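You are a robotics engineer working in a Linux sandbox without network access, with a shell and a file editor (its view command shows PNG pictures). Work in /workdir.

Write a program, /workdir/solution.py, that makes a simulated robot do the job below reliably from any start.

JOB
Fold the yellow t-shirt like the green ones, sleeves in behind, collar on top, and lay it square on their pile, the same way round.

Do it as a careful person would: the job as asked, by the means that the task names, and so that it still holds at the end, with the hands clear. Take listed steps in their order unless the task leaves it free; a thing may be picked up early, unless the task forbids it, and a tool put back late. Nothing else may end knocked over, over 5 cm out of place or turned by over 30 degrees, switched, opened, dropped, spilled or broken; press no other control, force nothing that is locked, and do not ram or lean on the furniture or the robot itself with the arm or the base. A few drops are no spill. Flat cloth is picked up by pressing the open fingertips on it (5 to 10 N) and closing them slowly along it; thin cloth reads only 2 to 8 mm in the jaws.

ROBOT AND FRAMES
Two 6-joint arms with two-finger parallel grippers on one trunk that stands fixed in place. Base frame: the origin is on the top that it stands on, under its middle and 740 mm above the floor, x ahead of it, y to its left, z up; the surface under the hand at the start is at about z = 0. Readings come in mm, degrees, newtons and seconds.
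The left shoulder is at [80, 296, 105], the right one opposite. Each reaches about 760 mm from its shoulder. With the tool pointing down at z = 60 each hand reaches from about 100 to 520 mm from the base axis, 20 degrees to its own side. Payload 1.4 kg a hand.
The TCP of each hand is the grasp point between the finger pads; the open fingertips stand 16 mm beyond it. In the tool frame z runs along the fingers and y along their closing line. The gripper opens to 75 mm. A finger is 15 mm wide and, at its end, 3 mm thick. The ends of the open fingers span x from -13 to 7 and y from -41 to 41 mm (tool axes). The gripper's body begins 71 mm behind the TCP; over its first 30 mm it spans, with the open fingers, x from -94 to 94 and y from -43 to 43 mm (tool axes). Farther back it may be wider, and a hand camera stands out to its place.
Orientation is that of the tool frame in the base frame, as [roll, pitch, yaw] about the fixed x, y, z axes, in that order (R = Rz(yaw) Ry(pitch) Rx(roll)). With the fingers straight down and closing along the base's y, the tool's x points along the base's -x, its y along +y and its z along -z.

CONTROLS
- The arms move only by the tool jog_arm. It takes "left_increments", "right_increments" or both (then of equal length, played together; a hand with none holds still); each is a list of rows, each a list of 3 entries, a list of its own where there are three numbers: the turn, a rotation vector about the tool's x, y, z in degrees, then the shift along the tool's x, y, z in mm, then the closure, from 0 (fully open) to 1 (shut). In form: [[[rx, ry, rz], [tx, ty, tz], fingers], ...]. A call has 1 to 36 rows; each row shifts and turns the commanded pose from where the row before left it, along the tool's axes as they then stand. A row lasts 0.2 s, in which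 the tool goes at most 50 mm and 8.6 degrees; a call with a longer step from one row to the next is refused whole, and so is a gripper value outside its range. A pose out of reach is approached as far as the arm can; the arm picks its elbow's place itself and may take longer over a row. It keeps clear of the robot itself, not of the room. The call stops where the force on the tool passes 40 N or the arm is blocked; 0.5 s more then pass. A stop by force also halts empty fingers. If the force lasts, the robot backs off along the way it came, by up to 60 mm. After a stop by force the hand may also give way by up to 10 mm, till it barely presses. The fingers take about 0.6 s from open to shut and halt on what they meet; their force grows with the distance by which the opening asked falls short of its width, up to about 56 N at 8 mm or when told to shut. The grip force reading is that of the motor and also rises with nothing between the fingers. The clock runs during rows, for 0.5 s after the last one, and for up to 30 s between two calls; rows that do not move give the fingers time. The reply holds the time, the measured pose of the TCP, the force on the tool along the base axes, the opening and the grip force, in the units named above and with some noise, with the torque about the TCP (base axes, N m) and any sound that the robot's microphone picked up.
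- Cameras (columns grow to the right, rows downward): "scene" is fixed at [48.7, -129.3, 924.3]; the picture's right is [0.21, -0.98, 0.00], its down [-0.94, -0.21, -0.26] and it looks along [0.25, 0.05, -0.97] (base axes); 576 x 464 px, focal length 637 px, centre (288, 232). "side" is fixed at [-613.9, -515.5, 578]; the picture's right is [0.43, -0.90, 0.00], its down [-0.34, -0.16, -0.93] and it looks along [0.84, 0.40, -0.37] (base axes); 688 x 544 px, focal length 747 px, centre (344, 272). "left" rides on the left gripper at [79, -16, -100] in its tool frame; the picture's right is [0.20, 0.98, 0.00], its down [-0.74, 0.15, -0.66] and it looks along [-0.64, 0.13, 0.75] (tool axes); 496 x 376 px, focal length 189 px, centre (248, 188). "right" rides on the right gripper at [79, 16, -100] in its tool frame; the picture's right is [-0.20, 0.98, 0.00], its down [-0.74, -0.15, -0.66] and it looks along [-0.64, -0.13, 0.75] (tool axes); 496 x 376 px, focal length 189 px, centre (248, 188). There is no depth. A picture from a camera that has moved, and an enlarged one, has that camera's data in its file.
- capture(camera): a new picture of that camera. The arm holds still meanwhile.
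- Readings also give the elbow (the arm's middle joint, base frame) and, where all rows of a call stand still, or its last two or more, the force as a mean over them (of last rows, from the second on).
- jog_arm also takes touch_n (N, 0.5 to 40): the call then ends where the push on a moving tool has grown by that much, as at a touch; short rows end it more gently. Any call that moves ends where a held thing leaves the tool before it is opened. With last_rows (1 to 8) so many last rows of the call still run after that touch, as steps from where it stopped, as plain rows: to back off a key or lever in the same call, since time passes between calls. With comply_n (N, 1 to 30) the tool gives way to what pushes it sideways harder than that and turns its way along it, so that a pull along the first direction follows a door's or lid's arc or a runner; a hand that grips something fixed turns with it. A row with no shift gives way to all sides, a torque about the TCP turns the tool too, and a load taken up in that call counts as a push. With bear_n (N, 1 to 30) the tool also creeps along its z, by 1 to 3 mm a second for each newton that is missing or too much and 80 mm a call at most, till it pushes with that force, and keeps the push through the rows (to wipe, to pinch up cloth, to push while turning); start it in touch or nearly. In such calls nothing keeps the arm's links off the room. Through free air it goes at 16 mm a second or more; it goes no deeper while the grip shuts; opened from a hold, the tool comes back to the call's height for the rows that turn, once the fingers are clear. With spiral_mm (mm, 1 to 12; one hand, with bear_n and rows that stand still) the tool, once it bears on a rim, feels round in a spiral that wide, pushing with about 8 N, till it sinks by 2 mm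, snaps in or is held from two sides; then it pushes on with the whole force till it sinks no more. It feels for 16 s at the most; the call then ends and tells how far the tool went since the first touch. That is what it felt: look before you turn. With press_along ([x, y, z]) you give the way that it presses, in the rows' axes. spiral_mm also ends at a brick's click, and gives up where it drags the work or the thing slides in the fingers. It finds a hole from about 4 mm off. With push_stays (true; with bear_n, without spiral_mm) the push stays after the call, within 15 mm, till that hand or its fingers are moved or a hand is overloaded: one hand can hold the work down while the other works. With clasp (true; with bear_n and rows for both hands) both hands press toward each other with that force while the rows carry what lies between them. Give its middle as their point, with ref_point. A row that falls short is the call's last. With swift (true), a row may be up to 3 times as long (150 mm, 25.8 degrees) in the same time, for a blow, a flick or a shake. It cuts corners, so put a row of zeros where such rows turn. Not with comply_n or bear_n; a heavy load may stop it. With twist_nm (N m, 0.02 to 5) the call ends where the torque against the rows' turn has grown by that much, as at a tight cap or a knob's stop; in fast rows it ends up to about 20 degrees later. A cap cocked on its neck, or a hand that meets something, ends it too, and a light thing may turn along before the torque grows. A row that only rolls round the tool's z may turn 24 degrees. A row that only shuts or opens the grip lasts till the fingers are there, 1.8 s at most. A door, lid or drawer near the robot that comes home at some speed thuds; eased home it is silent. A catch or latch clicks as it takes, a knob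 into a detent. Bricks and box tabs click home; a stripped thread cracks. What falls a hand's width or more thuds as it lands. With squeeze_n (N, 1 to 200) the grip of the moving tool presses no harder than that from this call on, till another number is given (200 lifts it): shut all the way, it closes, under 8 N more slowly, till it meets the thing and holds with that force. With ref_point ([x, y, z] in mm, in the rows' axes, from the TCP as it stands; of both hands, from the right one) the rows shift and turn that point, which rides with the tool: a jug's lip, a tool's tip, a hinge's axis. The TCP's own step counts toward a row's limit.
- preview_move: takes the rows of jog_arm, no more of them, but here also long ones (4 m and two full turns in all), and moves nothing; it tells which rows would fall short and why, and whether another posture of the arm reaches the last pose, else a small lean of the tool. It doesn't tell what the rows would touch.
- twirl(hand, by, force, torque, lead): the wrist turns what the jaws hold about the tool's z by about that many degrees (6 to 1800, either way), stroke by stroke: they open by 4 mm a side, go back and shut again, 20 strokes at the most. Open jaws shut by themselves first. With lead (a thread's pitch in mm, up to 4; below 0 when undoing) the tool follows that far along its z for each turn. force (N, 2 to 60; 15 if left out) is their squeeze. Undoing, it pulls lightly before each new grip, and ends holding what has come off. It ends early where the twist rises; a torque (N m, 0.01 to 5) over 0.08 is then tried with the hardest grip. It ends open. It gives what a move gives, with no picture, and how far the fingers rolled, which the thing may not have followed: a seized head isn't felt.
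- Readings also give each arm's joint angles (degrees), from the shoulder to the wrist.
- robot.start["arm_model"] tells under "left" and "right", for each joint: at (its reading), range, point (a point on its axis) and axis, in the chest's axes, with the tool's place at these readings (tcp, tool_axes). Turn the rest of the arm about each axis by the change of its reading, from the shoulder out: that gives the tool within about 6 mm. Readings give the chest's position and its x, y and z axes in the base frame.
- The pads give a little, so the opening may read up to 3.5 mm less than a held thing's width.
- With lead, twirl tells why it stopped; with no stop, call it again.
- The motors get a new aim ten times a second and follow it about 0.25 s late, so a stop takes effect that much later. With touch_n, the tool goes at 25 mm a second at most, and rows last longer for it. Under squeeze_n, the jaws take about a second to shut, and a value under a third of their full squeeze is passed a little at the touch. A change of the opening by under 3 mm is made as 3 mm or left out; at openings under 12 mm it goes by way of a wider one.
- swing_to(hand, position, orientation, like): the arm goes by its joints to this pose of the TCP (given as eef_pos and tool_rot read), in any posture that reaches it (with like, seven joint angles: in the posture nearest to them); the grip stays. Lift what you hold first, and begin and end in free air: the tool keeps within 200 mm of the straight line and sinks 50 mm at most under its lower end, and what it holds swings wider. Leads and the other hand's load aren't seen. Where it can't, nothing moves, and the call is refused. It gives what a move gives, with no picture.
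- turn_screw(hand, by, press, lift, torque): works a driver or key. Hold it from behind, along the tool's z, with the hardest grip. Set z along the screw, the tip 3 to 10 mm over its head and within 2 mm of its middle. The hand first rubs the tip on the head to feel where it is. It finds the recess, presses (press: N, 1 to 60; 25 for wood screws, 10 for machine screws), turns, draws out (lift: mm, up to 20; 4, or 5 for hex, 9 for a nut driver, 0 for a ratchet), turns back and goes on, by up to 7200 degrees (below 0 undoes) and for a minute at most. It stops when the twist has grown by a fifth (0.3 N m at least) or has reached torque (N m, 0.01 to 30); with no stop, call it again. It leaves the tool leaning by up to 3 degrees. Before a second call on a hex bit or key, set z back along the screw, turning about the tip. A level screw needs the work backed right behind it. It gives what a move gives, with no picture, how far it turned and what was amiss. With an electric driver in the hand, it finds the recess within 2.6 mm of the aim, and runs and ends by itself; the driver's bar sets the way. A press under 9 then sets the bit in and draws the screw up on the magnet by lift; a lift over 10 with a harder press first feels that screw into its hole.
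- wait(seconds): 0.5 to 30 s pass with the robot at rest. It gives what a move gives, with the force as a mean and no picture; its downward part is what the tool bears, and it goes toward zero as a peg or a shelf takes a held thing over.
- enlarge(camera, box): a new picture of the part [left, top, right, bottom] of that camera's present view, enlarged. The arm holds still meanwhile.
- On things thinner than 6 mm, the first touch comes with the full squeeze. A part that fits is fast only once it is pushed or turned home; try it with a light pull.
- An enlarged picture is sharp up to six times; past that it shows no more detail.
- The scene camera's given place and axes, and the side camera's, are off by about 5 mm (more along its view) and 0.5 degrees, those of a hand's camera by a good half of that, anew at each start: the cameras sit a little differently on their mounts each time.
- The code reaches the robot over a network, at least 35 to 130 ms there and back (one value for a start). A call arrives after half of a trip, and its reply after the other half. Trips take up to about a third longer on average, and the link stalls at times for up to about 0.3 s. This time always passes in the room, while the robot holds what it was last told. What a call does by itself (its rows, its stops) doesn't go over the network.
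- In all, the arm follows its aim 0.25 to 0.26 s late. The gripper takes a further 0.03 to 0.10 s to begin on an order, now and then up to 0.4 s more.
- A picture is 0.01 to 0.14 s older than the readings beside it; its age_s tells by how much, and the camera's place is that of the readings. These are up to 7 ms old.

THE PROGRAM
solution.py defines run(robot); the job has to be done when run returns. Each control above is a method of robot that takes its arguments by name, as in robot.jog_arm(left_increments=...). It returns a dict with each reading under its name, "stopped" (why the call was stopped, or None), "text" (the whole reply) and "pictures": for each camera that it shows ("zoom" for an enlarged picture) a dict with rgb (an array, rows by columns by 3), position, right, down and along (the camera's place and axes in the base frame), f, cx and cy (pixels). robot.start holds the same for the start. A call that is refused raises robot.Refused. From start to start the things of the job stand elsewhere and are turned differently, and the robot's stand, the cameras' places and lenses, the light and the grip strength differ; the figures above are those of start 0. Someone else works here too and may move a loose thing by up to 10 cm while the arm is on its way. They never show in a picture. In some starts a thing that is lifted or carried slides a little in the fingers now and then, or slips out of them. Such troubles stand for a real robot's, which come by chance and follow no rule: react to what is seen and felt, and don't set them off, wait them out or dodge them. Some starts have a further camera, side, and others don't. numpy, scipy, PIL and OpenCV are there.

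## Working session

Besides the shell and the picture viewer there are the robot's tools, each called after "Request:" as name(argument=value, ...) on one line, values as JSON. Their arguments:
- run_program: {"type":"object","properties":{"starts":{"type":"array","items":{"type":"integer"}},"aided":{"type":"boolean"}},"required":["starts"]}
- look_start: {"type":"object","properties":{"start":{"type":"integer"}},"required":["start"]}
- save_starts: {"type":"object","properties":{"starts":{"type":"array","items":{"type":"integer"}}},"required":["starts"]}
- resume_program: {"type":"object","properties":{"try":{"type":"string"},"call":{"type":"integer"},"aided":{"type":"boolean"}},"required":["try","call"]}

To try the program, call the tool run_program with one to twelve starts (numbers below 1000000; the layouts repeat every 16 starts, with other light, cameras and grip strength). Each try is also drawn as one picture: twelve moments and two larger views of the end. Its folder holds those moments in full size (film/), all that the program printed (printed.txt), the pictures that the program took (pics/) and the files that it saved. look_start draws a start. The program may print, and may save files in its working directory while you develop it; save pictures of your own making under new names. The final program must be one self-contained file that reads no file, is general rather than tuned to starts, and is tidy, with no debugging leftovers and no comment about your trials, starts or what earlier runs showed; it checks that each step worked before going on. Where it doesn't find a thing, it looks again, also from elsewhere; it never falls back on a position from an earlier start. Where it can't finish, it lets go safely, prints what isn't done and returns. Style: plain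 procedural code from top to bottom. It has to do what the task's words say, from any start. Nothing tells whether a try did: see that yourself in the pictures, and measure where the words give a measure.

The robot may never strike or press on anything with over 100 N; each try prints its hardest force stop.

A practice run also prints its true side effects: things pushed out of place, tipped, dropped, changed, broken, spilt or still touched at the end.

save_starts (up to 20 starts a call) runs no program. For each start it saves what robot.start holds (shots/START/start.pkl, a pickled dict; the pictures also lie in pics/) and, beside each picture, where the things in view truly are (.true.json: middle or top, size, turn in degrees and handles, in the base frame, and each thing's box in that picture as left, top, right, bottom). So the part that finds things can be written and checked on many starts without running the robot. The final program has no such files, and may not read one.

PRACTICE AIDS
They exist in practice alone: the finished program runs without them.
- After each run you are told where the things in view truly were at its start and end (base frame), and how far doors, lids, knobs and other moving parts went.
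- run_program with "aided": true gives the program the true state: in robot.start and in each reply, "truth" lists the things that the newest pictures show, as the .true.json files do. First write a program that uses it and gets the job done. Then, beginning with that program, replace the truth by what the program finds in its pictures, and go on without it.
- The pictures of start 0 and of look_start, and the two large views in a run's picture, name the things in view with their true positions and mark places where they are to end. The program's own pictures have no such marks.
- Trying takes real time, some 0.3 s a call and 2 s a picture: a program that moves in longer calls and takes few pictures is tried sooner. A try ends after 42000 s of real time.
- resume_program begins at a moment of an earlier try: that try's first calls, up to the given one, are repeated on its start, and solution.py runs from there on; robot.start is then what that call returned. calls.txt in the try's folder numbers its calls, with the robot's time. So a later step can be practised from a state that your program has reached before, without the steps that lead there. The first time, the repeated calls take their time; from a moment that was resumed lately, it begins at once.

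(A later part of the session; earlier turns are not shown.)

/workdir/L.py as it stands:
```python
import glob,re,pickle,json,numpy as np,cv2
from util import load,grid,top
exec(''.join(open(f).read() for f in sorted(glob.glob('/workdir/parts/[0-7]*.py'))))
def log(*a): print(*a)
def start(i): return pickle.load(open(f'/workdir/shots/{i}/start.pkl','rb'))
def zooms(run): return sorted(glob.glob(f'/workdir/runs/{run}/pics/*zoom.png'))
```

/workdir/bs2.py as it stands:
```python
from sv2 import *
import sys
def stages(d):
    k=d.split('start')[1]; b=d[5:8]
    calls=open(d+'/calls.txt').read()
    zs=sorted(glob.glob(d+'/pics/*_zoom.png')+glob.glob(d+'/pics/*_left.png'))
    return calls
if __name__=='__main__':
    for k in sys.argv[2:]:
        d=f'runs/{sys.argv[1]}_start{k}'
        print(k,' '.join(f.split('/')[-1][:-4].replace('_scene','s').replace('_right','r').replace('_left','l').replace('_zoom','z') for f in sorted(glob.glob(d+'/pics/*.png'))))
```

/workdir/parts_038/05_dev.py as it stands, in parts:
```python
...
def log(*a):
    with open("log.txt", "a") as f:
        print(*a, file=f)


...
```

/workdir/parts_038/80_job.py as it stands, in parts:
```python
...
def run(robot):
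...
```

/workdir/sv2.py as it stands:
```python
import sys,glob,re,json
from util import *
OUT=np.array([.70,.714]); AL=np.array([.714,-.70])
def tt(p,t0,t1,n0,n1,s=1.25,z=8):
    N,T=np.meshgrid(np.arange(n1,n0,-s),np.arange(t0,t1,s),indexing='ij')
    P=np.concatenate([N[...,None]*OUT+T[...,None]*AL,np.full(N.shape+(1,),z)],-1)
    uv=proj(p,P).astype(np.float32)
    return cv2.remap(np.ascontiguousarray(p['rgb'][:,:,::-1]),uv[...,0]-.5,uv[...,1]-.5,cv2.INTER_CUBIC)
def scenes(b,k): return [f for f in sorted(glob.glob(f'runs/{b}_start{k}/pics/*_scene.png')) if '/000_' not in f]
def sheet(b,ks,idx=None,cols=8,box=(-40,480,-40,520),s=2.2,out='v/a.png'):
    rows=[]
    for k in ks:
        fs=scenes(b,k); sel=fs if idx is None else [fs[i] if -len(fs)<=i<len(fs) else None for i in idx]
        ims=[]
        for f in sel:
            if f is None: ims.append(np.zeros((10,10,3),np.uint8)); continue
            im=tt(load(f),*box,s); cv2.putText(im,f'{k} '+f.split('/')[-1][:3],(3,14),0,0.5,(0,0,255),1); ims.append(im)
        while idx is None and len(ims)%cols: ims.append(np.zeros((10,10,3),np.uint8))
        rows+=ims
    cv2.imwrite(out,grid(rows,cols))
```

```bash
cd /workdir; cat parts/40_pile.py parts/50_spread.py parts/65_slide.py
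```

```text
# ---------------------------------------------------------------- the pile
# A folded shirt is known by its middle and the direction to its collar.

PILE_TOP = 40.0
FOLDED = np.array([228.0, 186.0])
PILE_CORNER = np.array([112.0, 88.0])
HALF_TOP = np.array([[-110.0, 0.0], [-109.0, 76.0], [-99.0, 86.0], [88.0, 89.0], [98.0, 63.0], [110.0, 50.0], [100.0, 24.0], [98.0, 0.0]])


def frame_of(axis):
    return np.array([axis, left_of(axis)])


def rays_to_plane(picture, pixels, z):
    """Where pixels (n, 2) lie on a level plane."""
    slopes = (pixels - [picture["cx"], picture["cy"]]) / picture["f"]
    rays = slopes @ np.array([picture["right"], picture["down"]], float) + picture["along"]
    position = np.asarray(picture["position"], float)
    return position[:2] + rays[:, :2] * ((z - position[2]) / np.minimum(rays[:, 2:], -1e-3))


def green_mask(colours, shown):
    """Where the green cloth is, and where there is light enough to tell."""
    light = colours.sum(-1)
    r, g, b = np.moveaxis(np.log(colours + 4.0), -1, 0)
    lit = shown & (light > 0.3 * np.percentile(light[shown], 70))
    return (g - r > max(np.percentile((g - r)[lit], 20.0) + 0.14, 0.04)) & (g - b > 0.04), lit


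def green_top(picture):
    """The upper face of the pile: places that it covers, places of its print, and pixels of its free edge."""
    colours, shown = sample(picture, GRID, PILE_TOP)
    if (shown & on_table(GRID)).sum() < 5000:
        return None
    greenish, lit = green_mask(colours, shown & on_table(GRID))
    green, light = largest_patch(lit & greenish), colours.sum(-1)
    if green.sum() * CELL ** 2 < 5000.0:
        return None
    blue = lit & (colours[..., 2] > 1.16 * colours[..., 1]) & ndimage.binary_dilation(green, iterations=8)
    top = largest_patch(green & (light > 0.72 * np.median(light[green])) | ndimage.binary_dilation(blue, iterations=2))
    hidden = ~shown | ndimage.binary_opening(~lit & ~greenish, iterations=3)
    free = top & ~ndimage.binary_erosion(top) & ~ndimage.binary_dilation(hidden, iterations=4)
    if blue.sum() < 30 or free.sum() < 60:
        return None
    return GRID[top], GRID[blue], project(picture, np.column_stack([GRID[free], np.full(free.sum(), PILE_TOP)]))[0][::2]


def pile_corner(picture, tips, axis):
    """Where the right corner of the pile's crease lies, as the fingertips will find it; None if it doesn't show."""
    steps = np.arange(-140.0, 140.0, CELL)
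    colours, shown = sample(picture, tips[:2] + steps[:, None, None] * axis + steps[None, :, None] * left_of(axis), PILE_TOP - 4.0)
    greenish, lit = green_mask(colours, shown)
    green = largest_patch(greenish & lit)
    columns = np.flatnonzero(green.any(0))
    if len(columns) < 25:
        return None
    return tips[:2] + np.median(steps[np.argmax(green[:, columns[10:40]], axis=0)]) * axis + steps[columns[0]] * left_of(axis)


def off_outline(points, middle, axis):
    """How far points lie from the outline of a folded shirt."""
    local = np.stack([(points - middle) @ axis, np.abs((points - middle) @ left_of(axis))], 1)
    return segment_distance(local[:, None], HALF_TOP[:-1], HALF_TOP[1:]).min(1)


def drooped(picture, tips, droop):
    """A hand's picture, with the hand turned about its fingertips (degrees about x and y) and raised (mm) by droop."""
    turn, lever = np.array([droop[0], droop[1], 0.0]), np.asarray(picture["position"], float) - tips
    return remounted(picture, np.concatenate([Rot.from_rotvec(turn, degrees=True).apply(lever) - lever + droop[2] * UP, turn]))


def pile_in(picture, tips, known=None):
    """The pile in a hand's picture, as the fingertips will find it, with the hand's droop; None if it doesn't show.

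    known is where its middle has been found from close by."""
    top = green_top(picture)
    if top is None:
        return None
    covered, printed, edge = top

    def misfit(x):
        off = off_outline(rays_to_plane(drooped(picture, tips, x[3:]), edge, PILE_TOP), x[:2], toward(x[2]))
        return np.concatenate([off / 4.0, x[3:] / [3.0, 3.0, 10.0], np.tile((x[:2] - known) / 4.0, 20) if known is not None else []])

    middle = covered.mean(0)
    to_collar = middle - printed.mean(0)
    fits = [optimize.least_squares(misfit, [*middle, heading(to_collar) + turn, 0.0, 0.0, 0.0], loss="soft_l1", f_scale=0.7, max_nfev=25)
            for turn in (-40.0, 0.0, 40.0)]
    x = min(fits, key=lambda fit: fit.cost).x
    fit = np.percentile(misfit(x)[:len(edge)], 80)
    sure = np.linalg.norm(to_collar - 43.0 * toward(x[2])) < 15.0 and fit < 1.5 and np.abs(x[3:5]).max() < 10.0
    log("PILE", last.get("time"), x.round(1), (4.0 * fit).round(1), sure)  # DEV
    return {"middle": x[:2] if sure else middle, "axis": toward(x[2]), "droop": x[3:], "sure": sure}


# ---------------------------------------------------------------- spreading the shirt out
# The shirt is laid face down between the robot and the wall, with its hem toward the wall.

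OUT = room["wall"][0][:2]
ALONG = -left_of(OUT)
MIDDLE, HEM, HEM_SPAN = 213.0, 430.0, 282.0
PATIENCE = 1200.0


def spot(along, out):
    return along * ALONG + out * OUT


def scene_picture(robot):
    reply = robot.capture(camera="scene")
    told(reply)  # DEV
    return remounted(reply["pictures"]["scene"], room["scene error"])


def look(robot):
    """The yellow shirt as it lies; if the scene camera misses it, the right hand's camera looks round."""
    shirt = shirt_in(scene_picture(robot))
    if shirt is None:
        let_go(robot)
        shirt = shirt_in(scene_picture(robot))
    for along in (MIDDLE, MIDDLE + 250.0, MIDDLE - 200.0):
        if shirt is None:
            shirt = shirt_in(look_from(robot, view_of(spot(along, 200.0))))
    if shirt is None:
        raise Unfinished("the yellow t-shirt can't be seen")
    return shirt


def face_up(shirt):
    return len(shirt["print"]) * CELL ** 2 > 300.0


def end_of(shirt, way):
    """The shirt's farthest end in a direction."""
    return shirt["points"][np.argmax(shirt["points"] @ way)]


def far_end(shirt, hold):
    """Of the ends that lie far from where the shirt was drawn to, the one most to the left."""
    distances = np.linalg.norm(shirt["outline"] - hold, axis=1)
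    ends = shirt["outline"][(distances == ndimage.maximum_filter1d(distances, 21, mode="wrap")) & (distances > 0.78 * distances.max())]
    return ends[np.argmax(ends @ left_of(shirt["points"].mean(0) - hold))]


def by_hands(a, b):
    """Two places, each with the hand that is to take it."""
    return dict(zip(SIDE, sorted((a, b), key=lambda place: -place[1])))


def open_hem(shirt):
    """The hem's corners (hand -> corner) and the way from them to the collar, if the hem lies open; else None."""
    found, offsets = [], np.arange(-110.0, 111.0, 10.0)
    for turn in np.arange(-180.0, 180.0, 15.0):
        a, b = (end_of(shirt, toward(heading(OUT) + turn + k)) for k in (39.0, -39.0))
        if not 255.0 < np.linalg.norm(b - a) < 345.0:
            continue
        middle, axis = 0.5 * (a + b), -left_of(unit(b - a))
        edge = edges_along(shirt["points"], middle, -left_of(axis), offsets)[:, 0]
        askew = np.abs(edges_along(shirt["points"], middle, axis, [50.0, 90.0, 130.0]) - [-153.0, 153.0])
        square = (askew < 45.0).all() and shirt["area"] > 85000.0
        if (np.abs(edge) < 35.0).all() and (square or np.abs(edge).mean() < 18.0 and stitched(shirt, middle, axis, offsets, edge)):
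            cost = np.abs(edge).mean() + 0.1 * min(abs(turn), 90.0) + (0.5 * askew.mean() if square else 130.0 - 0.25 * np.linalg.norm(b - a))
            found.append((cost, by_hands(a, b), axis))
    return min(found, key=lambda f: f[0])[1:] if found else None


def lies_flat(shirt, least_width):
    """The body's frame if the shirt lies spread out and face down where it can be folded, else None."""
    if shirt["area"] < 400.0 * least_width or face_up(shirt):
        return None
    body = body_frame(shirt, -OUT)
    widths = np.diff(edges_along(shirt["points"], body["hem"], body["axis"], np.arange(40.0, 230.0, 20.0)))
    log("  flat", round(shirt["area"] / 1e3), round(body["width"]), round(body["length"]), np.abs(widths - body["width"]).max().round(), (body["hem"] @ np.array([ALONG, OUT]).T).round(), round(heading(-body["axis"])))  # DEV
    in_place = abs(body["hem"] @ ALONG - MIDDLE) < 30.0 and abs(body["hem"] @ OUT - HEM) < 28.0 and -body["axis"] @ OUT > 0.985
    whole = least_width < body["width"] < 340.0 and 405.0 < body["length"] < 450.0 and (np.abs(widths - body["width"]) < 24.0).all()
    return body if in_place and whole else None


def take_ends(robot, shirt, ends):
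    """Pinches the shirt just inside ends of it (hand -> end). False if a hand gets no hold.

    A hand that has caught several layers takes only the upper one instead, farther in."""
    inward = {h: unit(shirt["points"][np.linalg.norm(shirt["points"] - end, axis=1) < 60.0].mean(0) - end) for h, end in ends.items()}
    grips = grips_for({h: (end + 22.0 * inward[h], heading(inward[h]), 90.0) for h, end in ends.items()})
    if take_hold(robot, grips, inward) is None:
        return False
    thick = {h: changed(g, g[:2] + 18.0 * inward[h]) for h, g in grips.items() if last[h + "_finger_gap"] > 3.3}
    if thick:
        log("  THICK", list(thick))  # DEV
        let_go(robot, gap=36.0, hands=list(thick), stay=True)
    return not thick or take_hold(robot, thick, inward, gap=28.0) is not None


def take_loose_end(robot, shirt):
    """Pinches the loose end that lies over a heap at its deepest notch: lightly, and deeper if the hand stays empty."""
    sides = spatial.ConvexHull(shirt["outline"]).equations
    depths = -(shirt["outline"] @ sides[:, :2].T + sides[:, 2])
    notch = np.argmax(depths.min(1))
    inward = -sides[np.argmin(depths[notch]), :2]
    for depth, z in ((18.0, 18.0), (12.0, 12.0), (12.0, 6.0)):
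        xy = shirt["outline"][notch] + depth * inward
        grips = grips_for({"right": (xy, facing("right", xy) + 90.0, 45.0)}, z)
        if grips and pinch(robot, grips, {"right": inward}, gap=45.0, clear=60.0, press=False) and holds("right"):
            return True
        let_go(robot, gap=40.0, hands=["right"], stay=True)
    return False


def draw_out(robot):
    """Hangs the shirt from the right hand and lays it down long, so that its far end lies before the left hand."""
    ways = [(aim["right"][:2], max(aim["right"][2], 120.0)), (spot(235.0, 174.0), 420.0), (spot(172.0, 253.0), 510.0),
            (spot(95.0, 360.0), 490.0), (spot(371.0, -21.0), 25.0)]
    return carry(robot, {"right": [held_at("right", xy, z) for xy, z in ways]}, 260.0)


def lay_by_diagonal(robot, shirt):
    """Draws a crumpled shirt out by one end after another, each time by the one that hung lowest, until it lies
    at its full length. Then it is hung between these two ends and laid down."""
    ends = [end_of(shirt, toward(heading(ALONG) + turn)) for turn in (0.0, 60.0, -60.0, 120.0, 180.0)]
    for draws_left in (2, 1, 0):
        if not holds("right"):
            if not any(take_ends(robot, shirt, {"right": end}) for end in ends) or not draw_out(robot):
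                return
            shirt = look(robot)
        lengths = np.linalg.norm(shirt["outline"] - aim["right"][:2], axis=1)
        ends = [shirt["outline"][np.argmax(lengths)]]
        log("  drawn", last["time"], round(lengths.max()))  # DEV
        if lengths.max() > 412.0 or not draws_left:
            return lay_by_ends(robot, shirt, {"left": ends[0]})
        let_go(robot, hands=["right"], stay=True)


def span():
    return np.linalg.norm(measured("left")[:2] - measured("right")[:2])


def abreast(width, *places):
    """Routes that keep the hands side by side, a width apart, through places (way out from the robot, height)."""
    return leaned_apart({h: [held_at(h, spot(MIDDLE - 0.5 * s * width, out), z) for out, z in places] for h, s in SIDE.items()})


def swung_round(routes):
    """The routes with a way into them on which the hands swing round each other instead of closing in."""
    now, then = (np.array([poses[hand][:3] for hand in SIDE]) for poses in (aim, {h: route[0] for h, route in routes.items()}))
    lines = [(ends[0] - ends[1])[:2] for ends in (now, then)]
    lead = {hand: [] for hand in SIDE}
    for s in (0.2, 0.45, 0.7):
        middle = (1.0 - s) * now.mean(0) + s * then.mean(0)
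        half = 0.5 * np.linalg.norm(lines, axis=1) @ [1.0 - s, s] * toward(heading(lines[0]) + s * wrap(heading(lines[1]) - heading(lines[0])))
        for hand, side in SIDE.items():
            lead[hand].append(held_at(hand, middle[:2] + side * half, middle[2]))
    return {hand: poses + routes[hand] for hand, poses in leaned_apart(lead).items()}


def lay_by_ends(robot, shirt, ends):
    """Takes ends of the shirt (hand -> end), hangs it taut between the hands and lays it down toward the robot."""
    if not take_ends(robot, shirt, ends):
        return
    width = np.clip(span() - 20.0, 220.0, 410.0)
    if not carry(robot, swung_round(abreast(width, (275.0, 300.0), (400.0, 380.0), (420.0, 360.0))), 240.0, rest=2):
        return
    lag = width - span()
    while width < 400.0 and width - span() < lag + 16.0:
        width += 20.0
        if not carry(robot, abreast(width, (420.0, 360.0)), 120.0):
            return
        log("  widen", round(width), round(span()))  # DEV
    width = min(width, span() + lag)
    routes = abreast(width, (395.0, 340.0))
    if carry(robot, {h: routes[h] + end for h, end in abreast(width - 20.0, (115.0, 22.0)).items()}, 260.0):
        let_go(robot)


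def lay_by_hem(robot, corners, axis):
    """Hangs the shirt from its hem's corners (hand -> corner) and lays it down away from the robot."""
    inward = {h: unit(unit(corners[OTHER[h]] - corners[h]) + axis) for h in SIDE}
    held = take_hold(robot, grips_for({h: (corners[h] + 22.0 * inward[h], heading(axis), 90.0) for h in SIDE}), inward)
    if held is None:
        return
    if not carry(robot, swung_round(abreast(HEM_SPAN, (250.0, 400.0), (75.0, 480.0))), 260.0, rest=2):
        return
    routes = abreast(HEM_SPAN, (HEM - 420.0, 450.0), (HEM - 36.0, 48.0), (HEM - 16.0, 12.0))
    for hand, route in routes.items():
        hold = held[hand][0]
        for pose in route[1:]:
            pose[2] += hold[2] + max(droop_of(hand, pose) - droop_of(hand, hold), 0.0)
    if carry(robot, routes, 260.0):
        let_go(robot, {hand: 8.0 * OUT for hand in SIDE})


def next_ends(shirt, laid_by_hem):
    """The two ends by which a shirt that lies partly open is to be hung next."""
    ends = {h: end_of(shirt, -s * ALONG - 0.4 * OUT) for h, s in SIDE.items()}
    if laid_by_hem:
        return {"left": end_of(shirt, OUT - ALONG), "right": ends["left"]} if face_up(shirt) else ends
    apex = end_of(shirt, OUT)
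    near, far = sorted(ends.values(), key=lambda end: np.linalg.norm(end - apex))
    return by_hands(apex, near if np.linalg.norm(near - apex) > 245.0 else far)


def spread_out(robot):
    """Brings the shirt to lie flat and face down. Returns how it is seen and its body's frame."""
    lays = []
    while last["time"] < PATIENCE:
        shirt = look(robot)
        body = lies_flat(shirt, 298.0 if lays.count("hem") < 2 else 285.0)
        log("LOOK", last["time"], "area", round(shirt["area"] / 1e3), "print", len(shirt["print"]), lays)  # DEV
        if body:
            return shirt, body
        hem, laid_by_hem = None if holds("right") else open_hem(shirt), lays[-1:] == ["hem"]
        if hem and lays[-2:] != ["hem", "hem"] and not (laid_by_hem and face_up(shirt)):
            lays.append("hem")
            lay_by_hem(robot, *hem)
        elif 0 < lays.count("ends") < (6 if shirt["area"] > 90000.0 else 3) and shirt["area"] > 50000.0:
            lays.append("ends")
            lay_by_ends(robot, shirt, next_ends(shirt, laid_by_hem))
        elif shirt["area"] < 34000.0 and len(lays) < 2 and not face_up(shirt) and not holds("right") and take_loose_end(robot, shirt):
            lays.append("ends")
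            if draw_out(robot):
                shirt = look(robot)
                lay_by_ends(robot, shirt, {"left": far_end(shirt, aim["right"][:2])})
        else:
            lays = ["drawn", "ends"]
            lay_by_diagonal(robot, shirt)
        let_go(robot)
    raise Unfinished("the t-shirt would not spread out flat")


# ---------------------------------------------------------------- bringing the pile within reach
# A pile that stands too far off for the left hand is slid nearer with two fingertips, and put back afterwards.
# It runs straight when it is pushed square to an edge, or by a corner along its diagonal.

FAR, NEAR = 792.0, 752.0


def left_reach(middle, axis):
    """How far the left hand has to reach to lay a shirt on a pile that stands so."""
    return max(reach("left", middle + np.array(place) @ frame_of(axis)) for place in ((-105.0, 62.0), (75.0, 62.0)))


def push_for(middle, axis, step, lead):
    """How to slide a pile by a step, with the fingertips leading by about so many degrees: a cost and the first touch."""
    way, frame = unit(step), frame_of(axis)
    beside, line = np.outer([27.0, -27.0], left_of(way)), frame @ way + 1e-6
    a, b = middle + beside + np.outer(((-0.5 * np.sign(line) * FOLDED - beside @ frame.T) / line).max(1), way)
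    leads, rolls, flips = np.array([(k, roll, flip) for k in np.arange(-35.0, 26.0, 5.0) for roll in np.arange(-18.0, 19.0, 3.0) for flip in (0.0, 180.0)]).T
    turns = Rot.from_euler("ZXY", np.stack([np.full(len(leads), heading(a - b) - 90.0), rolls, -leads], 1), degrees=True)
    axes = (turns * Rot.from_rotvec(np.outer(flips, UP), degrees=True)).as_matrix() @ DOWN
    poses = [pose_of("right", np.array([*(0.5 * (a + b) + shift), 20.0]), axes, max(opening(np.linalg.norm(a - b)), 0.0))
             for shift in (-10.0 * way, -55.0 * way, step)]
    cost = np.abs(lead - leads) + 0.15 * np.minimum(leads + 15.0, 0.0) ** 2 + 0.25 * rolls ** 2 + 0.02 * np.abs(poses[0][:, 5])
    cost -= 20.0 * np.minimum(np.min([slack("right", some) for some in poses], axis=0), 0.0)
    return cost.min(), poses[0][np.argmin(cost)]


def steps_home(pile, home):
    """The two pushes, square to its edges, that bring the pile to its home, in their better order; and their cost."""
    steps = [way * ((home - pile["middle"]) @ way) for way in frame_of(pile["axis"])]
    steps = [step for step in steps if np.linalg.norm(step) > 14.0]
    orders = [(sum(push_for(pile["middle"] + sum(order[:k]), pile["axis"], step, 15.0)[0] for k, step in enumerate(order)), order)
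              for order in (steps, steps[::-1])]
    return min(orders, key=lambda order: order[0])


def step_nearer(pile):
    """The step that brings the pile within the left hand's reach: along its diagonal, or else across, which shears it more."""
    middle, axis, found = pile["middle"], pile["axis"], []
    for degrees, cost in ((36.0, 0.0), (90.0, 150.0)):
        way = toward(heading(axis) + degrees)
        step = way * next((k for k in np.arange(20.0, 250.0, 10.0) if left_reach(middle + k * way, axis) < NEAR), 250.0)
        cost += push_for(middle, axis, step, 5.0)[0] + 3.0 * steps_home({**pile, "middle": middle + step}, middle)[0]
        found.append((cost + 0.5 * np.linalg.norm(step), step))
    return min(found, key=lambda f: f[0])[1]


def slide_pile(robot, middle, axis, step, lead):
    """Slides the pile by a step and returns where that has put its middle.

    The fingertips feel for the table and then keep just above it, at the lowest shirt."""
    touch = push_for(middle, axis, step, lead)[1]
    axes, way = axes_of("right", touch)[0], unit(step)
    front = max(22.0 * axes[:2, 2] @ way / axes[2, 2], 0.0)
    run_up, length = front + 32.0, np.linalg.norm(step) - front

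    def at(along, z, lag=0.0):
        xy = touch[:2] + along * way
        return pose_of("right", np.array([*xy, z + droop_of("right", xy)]) + lag, axes, touch[6])

    if not move(robot, {"right": route_to("right", at(-run_up, 40.0), 130.0)}, speed=300.0):
        return middle
    lag = np.append(0.5 * (aim["right"] - measured("right"))[:2], 0.0)
    move(robot, {"right": [at(-run_up, -10.0, lag)]}, speed=50.0)
    show("  felt", ["right"])  # DEV
    height, lag[2] = min(measured("right")[2] - at(-run_up, 0.0)[2], 10.0) + 3.0, 2.0
    stations = np.linspace(15.0 - run_up, length, int((length + run_up) / 20.0) + 1)
    for along in [-run_up, *stations]:
        if not move(robot, {"right": [at(along, height, lag)]}, speed=120.0):
            break
        log("   ", round(along), (measured("right") - at(along, height))[:6].round().astype(int).tolist(), lag.round(), np.round(last["right_force"]))  # DEV
        off = (at(along, height) - measured("right"))[:3]
        lag = np.clip(lag + 0.6 * off + min(off[2] + 2.0, 0.0) * UP, -22.0, 22.0)
    along = (measured("right") - touch)[:2] @ way
    log("  slid", round(along + front), "of", round(length + front), "front", round(front), "lead", round(-np.degrees(np.arctan(axes[:2, 2] @ way / axes[2, 2]))), measured("right")[:3].round())  # DEV
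    move(robot, {"right": [at(along - 25.0, 30.0), at(along - 25.0, 130.0)]})
    return middle + max(along + front, 0.0) * way
```

```bash
cd /workdir; ls runs | tail -8; grep -h -E "LOOK|flat|drawn|THICK|STOP|NO GRIP" runs/038*109*/log.txt | cut -c1-170; python bs2.py 038 109
```

```text
036_start95
037_start95
038_start102
038_start105
038_start108
038_start109
038_start97
038_start99
LOOK 2.6 area 31 print 0 []
  THICK ['right']
  drawn 42.7 247
  drawn 58.2 421
LOOK 78.0 area 105 print 100 ['drawn', 'ends']
LOOK 98.1 area 139 print 385 ['drawn', 'ends', 'hem']
LOOK 123.7 area 106 print 345 ['drawn', 'ends', 'hem', 'ends']
  flat 125 390 343 42.0 [218. 417.] 44
LOOK 142.9 area 125 print 0 ['drawn', 'ends', 'hem', 'ends', 'hem']
LOOK 163.1 area 118 print 283 ['drawn', 'ends', 'hem', 'ends', 'hem', 'hem']
LOOK 184.3 area 110 print 234 ['drawn', 'ends', 'hem', 'ends', 'hem', 'hem', 'ends']
LOOK 203.8 area 101 print 0 ['drawn', 'ends', 'hem', 'ends', 'hem', 'hem', 'ends', 'hem']
LOOK 223.8 area 112 print 0 ['drawn', 'ends', 'hem', 'ends', 'hem', 'hem', 'ends', 'hem', 'hem']
  THICK ['right']
LOOK 261.6 area 108 print 0 ['drawn', 'ends', 'hem', 'ends', 'hem', 'hem', 'ends', 'hem', 'hem', 'ends']
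  flat 123 295 420 12.0 [222. 419.] 44
LOOK 281.6 area 123 print 0 ['drawn', 'ends', 'hem', 'ends', 'hem', 'hem', 'ends', 'hem', 'hem', 'ends', 'hem']
109 000l 000r 000s 000_side 002s 033s 042s 054s 065s 078s 088s 098s 110s 119s 128s 150s 159s 162l 163r 165r 168s 170s 173s 176l 177r 179l 184l 187l 189l 192s 194s 196s 199s 202r 204r 206r
```

```bash
cd /workdir; for d in runs/03[5-8]*; do python - "$d" <<'E'
import sys,re
d=sys.argv[1]
try: L=open(d+'/log.txt').read().split('\n')
except: sys.exit()
out=[]
for i,l in enumerate(L):
    if l.startswith('  lifted'):
        g=re.findall(r'gap ([\d.]+)',l)
        p=[re.findall(r'gap ([\d.]+)',m)[0] for m in L[max(0,i-14):i] if m.startswith('  pinch')][-2:]
        b=[m for m in L[i:i+12] if m.startswith('BOX')][:1]
        print(d[5:],p,g,b[0][4:] if b else '')
E
done
```

```text
036_start80 ['2.0', '2.0'] ['2.0', '1.6'] 118.8 [315.  31.] 39 [210. 185.] 1.0 7
036_start81 ['2.6', '2.3'] ['2.3', '2.0'] 152.1 [316.  25.] 42 [208. 194.] 0.99 9
036_start83 ['2.0', '3.1'] ['2.0', '3.1'] 215.0 [326.  46.] 39 [213. 213.] 0.93 13
036_start83 ['1.6', '2.3'] ['1.6', '2.0'] 408.1 [333.  31.] 48 [207. 210.] 0.94 12
036_start86 ['3.6', '2.6'] ['3.2', '2.4'] 132.1 [325.  39.] 40 [209. 183.] 0.99 11
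036_start91 ['1.4', '1.7'] ['1.4', '1.7'] 121.1 [319.  28.] 45 [208. 168.] 1.0 11
036_start95 ['2.0', '3.9'] ['2.0', '3.6'] 129.5 [332.  18.] 47 [209. 195.] 0.97 11
038_start102 ['3.5', '3.1'] ['3.5', '3.1'] 124.2 [344.  44.] 43 [228. 198.] 0.97 7
038_start105 ['3.2', '2.9'] ['3.2', '2.5'] 133.6 [342.  46.] 45 [227. 204.] 0.96 10
038_start108 ['2.2', '2.8'] ['2.2', '2.5'] 131.2 [320.  52.] 56 [229. 221.] 0.93 10
038_start97 ['5.0', '2.8'] ['3.4', '2.8'] 115.1 [345.  14.] 38 [227. 192.] 0.97 10
038_start99 ['3.5', '2.7'] ['3.2', '2.7'] 120.2 [334.  42.] 45 [222. 192.] 0.99 11
```

```bash
cd /workdir; python fin.py 038 5 109 002W 033W 042W 054W 065W 078W 088W 098W 110W 119W 128W 150W 159W; cat fin.py | head -50
```

```text
from L import *
from sv2 import tt
import sys
def log(*a): pass
def topview(f,size=330):
    p=load(f); s=shirt_in(p,PILE_TOP+16)
    if s is None: return cv2.resize(cv2.imread(f),(size,size))
    ax=unit(s['points'].mean(0)-s['print'].mean(0)) if len(s['print']) else toward(45)
    b=box_of(s,ax); st=np.linspace(-165,165,size); xy=b['middle']-st[:,None,None]*b['axis']-st[None,:,None]*left_of(b['axis'])
    return np.ascontiguousarray(sample(p,xy,PILE_TOP+10)[0][...,::-1].astype(np.uint8))
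if __name__=='__main__':
    cols=int(sys.argv[2]); ims=[]; size=min(2000//cols,340)
    for a in sys.argv[3:]:
        if a.isdigit():
            while len(ims)%cols: ims.append(np.zeros((size,size,3),np.uint8))
            d=f'runs/{sys.argv[1]}_start{a}'; continue
        f=glob.glob(f"{d}/pics/{a[:3]}_{dict(s='scene',S='scene',W='scene',r='right',l='left',z='zoom',v='right')[a[3]]}.png")[0]
        im={'s':lambda: tt(load(f),50,380,70,400,330/size),'S':lambda: tt(load(f),-30,470,-20,480,500/size),'W':lambda: tt(load(f),-100,600,-130,570,700/size),'v':lambda: topview(f,size)}.get(a[3],lambda: cv2.resize(cv2.imread(f)[:300,80:420] if a[3] in 'rl' else cv2.imread(f),(size,size)))()
        cv2.putText(im,d.split('start')[1]+' '+a,(3,16),0,0.55,(0,0,255),2); ims.append(im[:size,:size])
    cv2.imwrite('v/a.png',grid(ims,cols))
```

View /workdir/v/a.png

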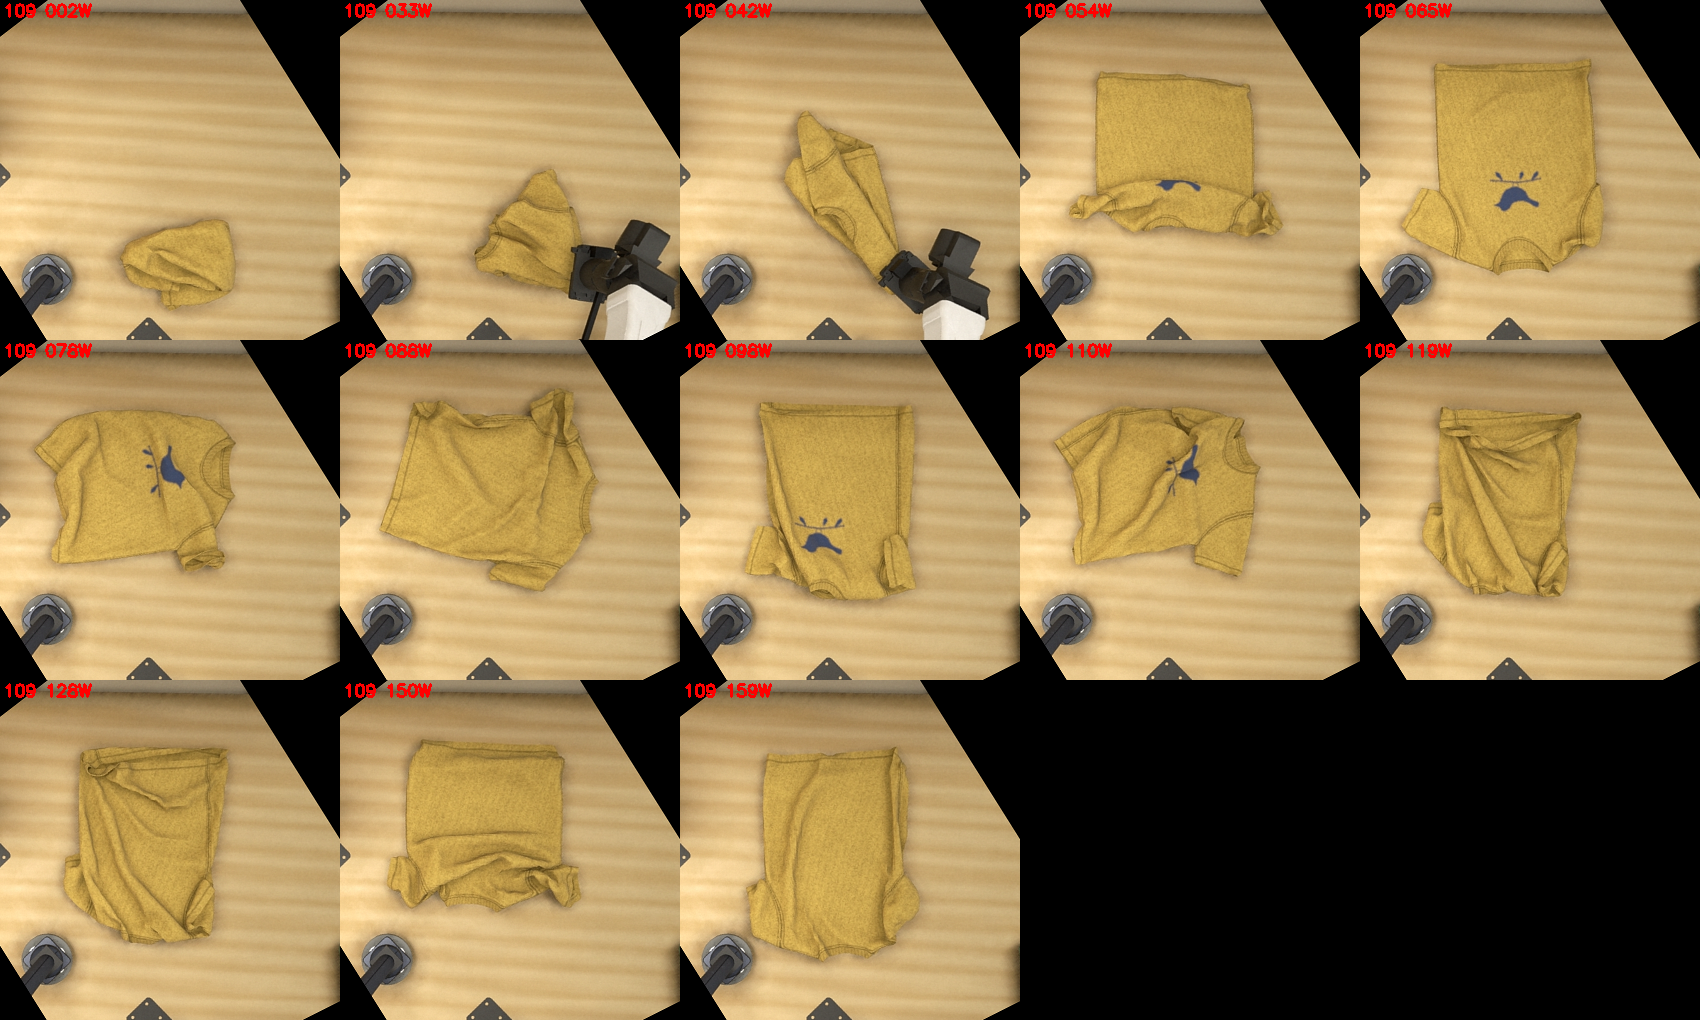

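```bash
cd /workdir; python - <<'E'
import glob,re
for d in sorted(glob.glob('runs/0[23]*')):
    try: L=[l for l in open(d+'/log.txt') if l.startswith('LOOK')]
    except: continue
    if len(L)<4: continue
    s=[]
    for l in L:
        m=re.match(r"LOOK ([\d.]+) area (\d+) print (\d+) (.*)",l)
        if not m: continue
        la=re.findall(r"'(\w+)'",m.group(4))
        s.append(f"{la[-1][0] if la else '|'}{m.group(2)}{'U' if int(m.group(3))>75 else ''}@{float(m.group(1)):.0f}")
    print(d[5:],' '.join(s))
E
```

```text
030_start52 |30@2 |30@25 e79@74 e64@95 e46@116 e56@172 e66@196 e77U@217
036_start80 |31@2 e101@32 h137@52 |40@178 e56@235 e100@301 e87@322 h82U@340 e79U@372
036_start83 |30@2 e110@46 h119@66 h131@85 e117@113 h137@132 |42U@215 e74@246 h109U@267 e106U@287 e92@320 h133@340 |41U@408
036_start86 |31@3 e106@33 h135@52 |8@230 e70@267 e59@291 e40@310 e57@347 e68@416
036_start95 |30@3 e103@33 h139@53 |32@226 e48@265 e67U@323 e59U@356 e88@382 h119U@402
038_start108 |30@2 e103@41 h133@60 |47U@131 e89@197 e117@228 e103@255 h134@275
038_start109 |31@3 e105U@78 h139U@98 e106U@124 h125@143 h118U@163 e110U@184 h101@204 h112@224 e108@262 h123@282
038_start97 |30@2 e106@32 h137@52 |51@244 e57@270 e31@302
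```

```bash
cd /workdir; cat > sq.py <<'E'
import sys,re,glob,subprocess,os
# sq.py BATCH COLS start t0 [start t0 ...]: scene pictures from robot time t0 on
args=[]
for s,t0 in zip(sys.argv[3::2],sys.argv[4::2]):
    d=f'runs/{sys.argv[1]}_start{s}'
    t0,t1=(list(map(float,t0.split('-')))+[1e9])[:2]
    args.append(s)
    for l in open(d+'/calls.txt'):
        m=re.match(r'\s*(\d+)\D+([\d.]+)',l)
        if m and 'scene' in l and t0<=float(m.group(2))<=t1: args.append('%03dW'%int(m.group(1)))
print(args)
subprocess.run(['python','fin.py',sys.argv[1],sys.argv[2]]+args)
E
head -5 runs/038_start108/calls.txt; python sq.py 038 6 108 130-276 97 240
```

```text
1 2.4 s jog_arm
2 2.5 s capture
3 5.0 s jog_arm
4 6.2 s jog_arm
5 8.3 s jog_arm
['108', '97']Traceback (most recent call last):
  File "/workdir/fin.py", line 20, in <module>
    cv2.imwrite('v/a.png',grid(ims,cols))
                          ~~~~^^^^^^^^^^
  File "/workdir/util.py", line 16, in grid
    h=max(i.shape[0] for i in ims);w=max(i.shape[1] for i in ims)
ValueError: max() iterable argument is empty
```

```bash
cd /workdir; cat > sq.py <<'E'
import sys,re,glob,subprocess,os
# sq.py BATCH COLS start t0-t1 [start t0-t1 ...]: scene pictures between these robot times
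args=[]
for s,t0 in zip(sys.argv[3::2],sys.argv[4::2]):
    d=f'runs/{sys.argv[1]}_start{s}'
    t0,t1=(list(map(float,t0.split('-')))+[1e9])[:2]
    args.append(s)
    for l in open(d+'/calls.txt'):
        m=re.match(r'\s*(\d+)\D+([\d.]+)',l)
        if m and t0<=float(m.group(2))<=t1 and os.path.exists(d+'/pics/%03d_scene.png'%int(m.group(1))): args.append('%03dW'%int(m.group(1)))
print(' '.join(args))
subprocess.run(['python','fin.py',sys.argv[1],sys.argv[2]]+args)
E
python sq.py 038 6 108 130-276 97 240
```

```text
108 091W 097W 098W 110W 124W 140W 97 186W 203W
```

View /workdir/v/a.png

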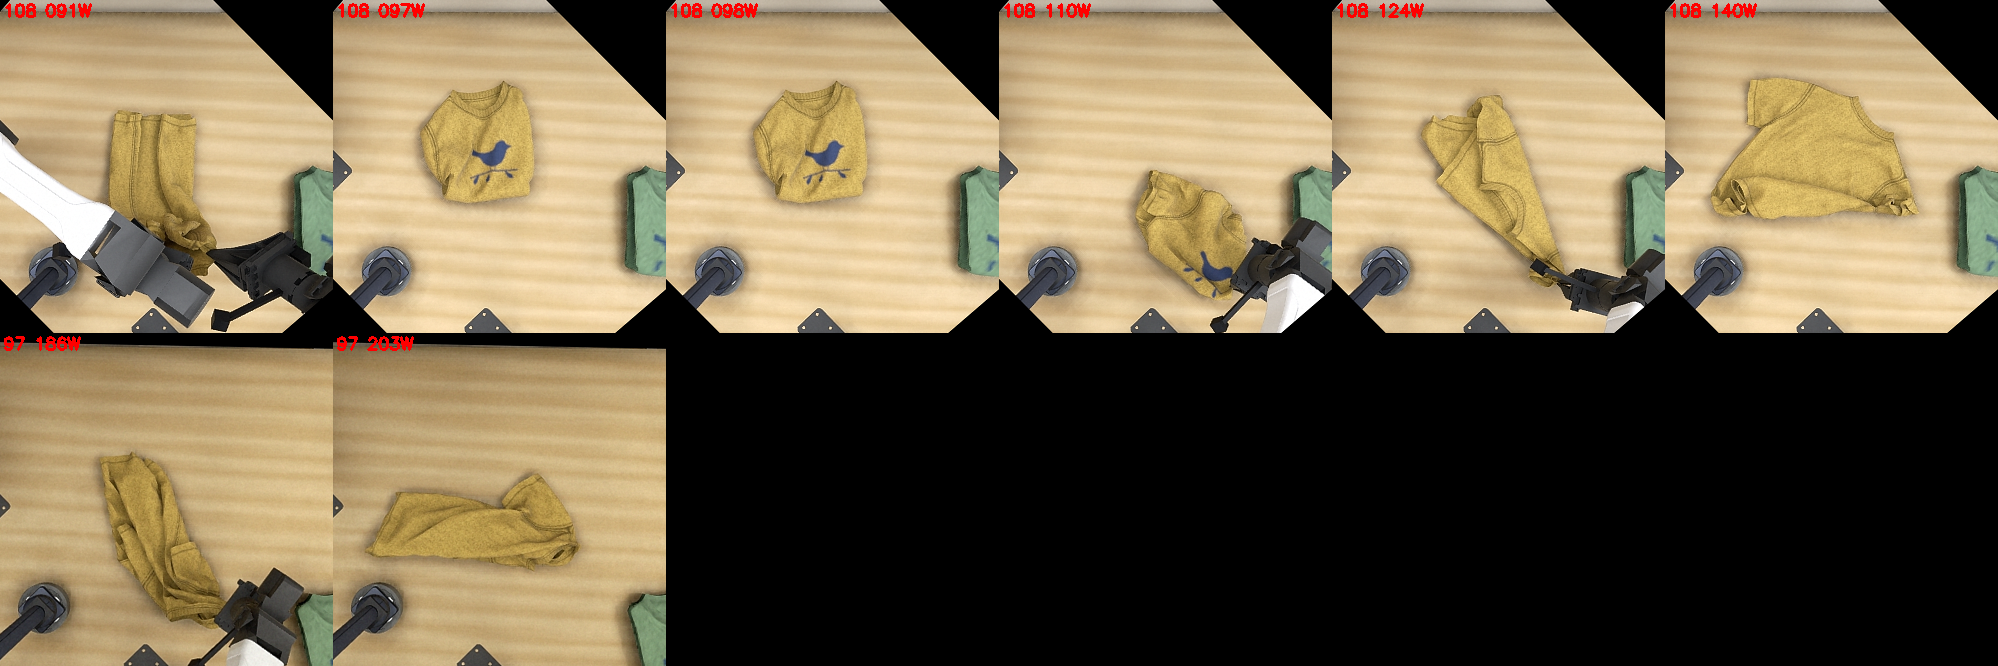

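```bash
cd /workdir; python bs2.py 038 108 97 | tr ' ' '\n' | grep -E "s$|^[0-9]+$" | tr '\n' ' '; echo; python bs2.py 036 80 83 86 95 | tr ' ' '\n' | grep -E "s$|^[0-9]+$" | tr '\n' ' '; sed -n '/LOOK 131/,/LOOK 275/p' runs/038_start108/log.txt | grep -v -E "truth|hover|green" | cut -c1-150;  sed -n '/LOOK 244/,$p' runs/038_start97/log.txt | grep -v -E "truth|hover|green" | cut -c1-170
```

```text
108 000s 002s 009s 028s 039s 049s 051s 053s 057s 071s 073s 076s 091s 097s 098s 110s 124s 140s 161s 178s 187s 196s 198s 200s 203s 220s 222s 224s 228s 97 000s 002s 009s 021s 032s 040s 042s 044s 047s 057s 059s 061s 064s 077s 083s 125s 186s 203s 224s 235s 242s 
80 000s 002s 009s 020s 031s 039s 041s 043s 047s 058s 060s 062s 065s 078s 084s 103s 126s 134s 142s 153s 158s 171s 179s 189s 200s 209s 231s 236s 243s 255s 83 000s 002s 021s 031s 042s 053s 072s 082s 090s 092s 094s 097s 109s 111s 113s 116s 129s 141s 146s 147s 153s 163s 172s 183s 201s 210s 217s 219s 222s 239s 241s 244s 255s 260s 261s 86 000s 002s 009s 022s 033s 043s 045s 047s 051s 064s 066s 068s 072s 090s 096s 141s 175s 181s 192s 208s 219s 230s 239s 244s 257s 264s 275s 95 000s 002s 009s 019s 030s 041s 043s 045s 048s 061s 063s 065s 069s 082s 088s 118s 124s 142s 153s 159s 175s 180s 188s 203s 224s 240s 248s LOOK 131.2 area 47 print 427 []
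  pinch 137.8 r [370,-31,7,1,1,-2] e[1,0,21] gap 3.7
  THICK ['right']
  pinch 145.5 r [361,-21,8,1,0,-2] e[6,-4,22] gap 4.7
  drawn 151.4 284
  pinch 159.1 r [292,-9,4,2,0,66] e[4,5,19] gap 3.7
  THICK ['right']
  pinch 165.7 r [285,-28,5,1,1,67] e[3,5,19] gap 2.5
  drawn 171.5 439
  pinch 177.8 l [293,142,3,1,-1,-20] e[2,1,15] gap 3.4
  THICK ['left']
  pinch 185.3 l [288,128,3,0,0,-20] e[2,4,16] gap 3.1
  widen 401 398
LOOK 197.4 area 89 print 0 ['drawn', 'ends']
  pinch 204.8 l [357,191,1,1,0,22] e[7,0,16] gap 3.1 r [100,99,10,11,1,-11] e[-4,1,23] gap 6.5
  THICK ['right']
  pinch 211.4 r [112,96,11,11,3,-10] e[-8,2,24] gap 5.0
  widen 263 257
  widen 283 272
  widen 303 288
  widen 323 306
  widen 343 322
  widen 363 337
LOOK 227.8 area 117 print 0 ['drawn', 'ends', 'ends']
  pinch 235.0 l [436,212,1,1,0,34] e[7,3,17] gap 2.5 r [115,42,7,1,0,5] e[-1,2,19] gap 4.0
  THICK ['right']
  pinch 241.7 r [133,37,8,1,-1,5] e[2,0,20] gap 4.3
  widen 349 346
  widen 369 355
LOOK 255.0 area 103 print 0 ['drawn', 'ends', 'ends', 'ends']
  pinch 262.3 l [381,237,2,0,0,42] e[3,2,17] gap 2.5 r [546,24,12,41,1,0] e[26,10,27] gap 1.9
  flat 134 318 415 7.0 [209. 445.] 52
LOOK 275.0 area 134 print 0 ['drawn', 'ends', 'ends', 'ends', 'hem']
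```

```bash
cd /workdir; python fin.py 038 7 108 140W 161W 178W 187W 97 186W 203W 224W 235W 242W; cp v/a.png v/b.png; python fin.py 036 7 80 142W 153W 158W 171W 179W 189W 200W 209W 231W 236W 243W 255W 86 175W 181W 192W 208W 219W 230W 239W 244W 257W 264W 275W 95 153W 159W 175W 180W 188W 203W 224W 240W 248W 83 147W 153W 163W 172W 183W 201W 210W
```

```text
(no output)
```

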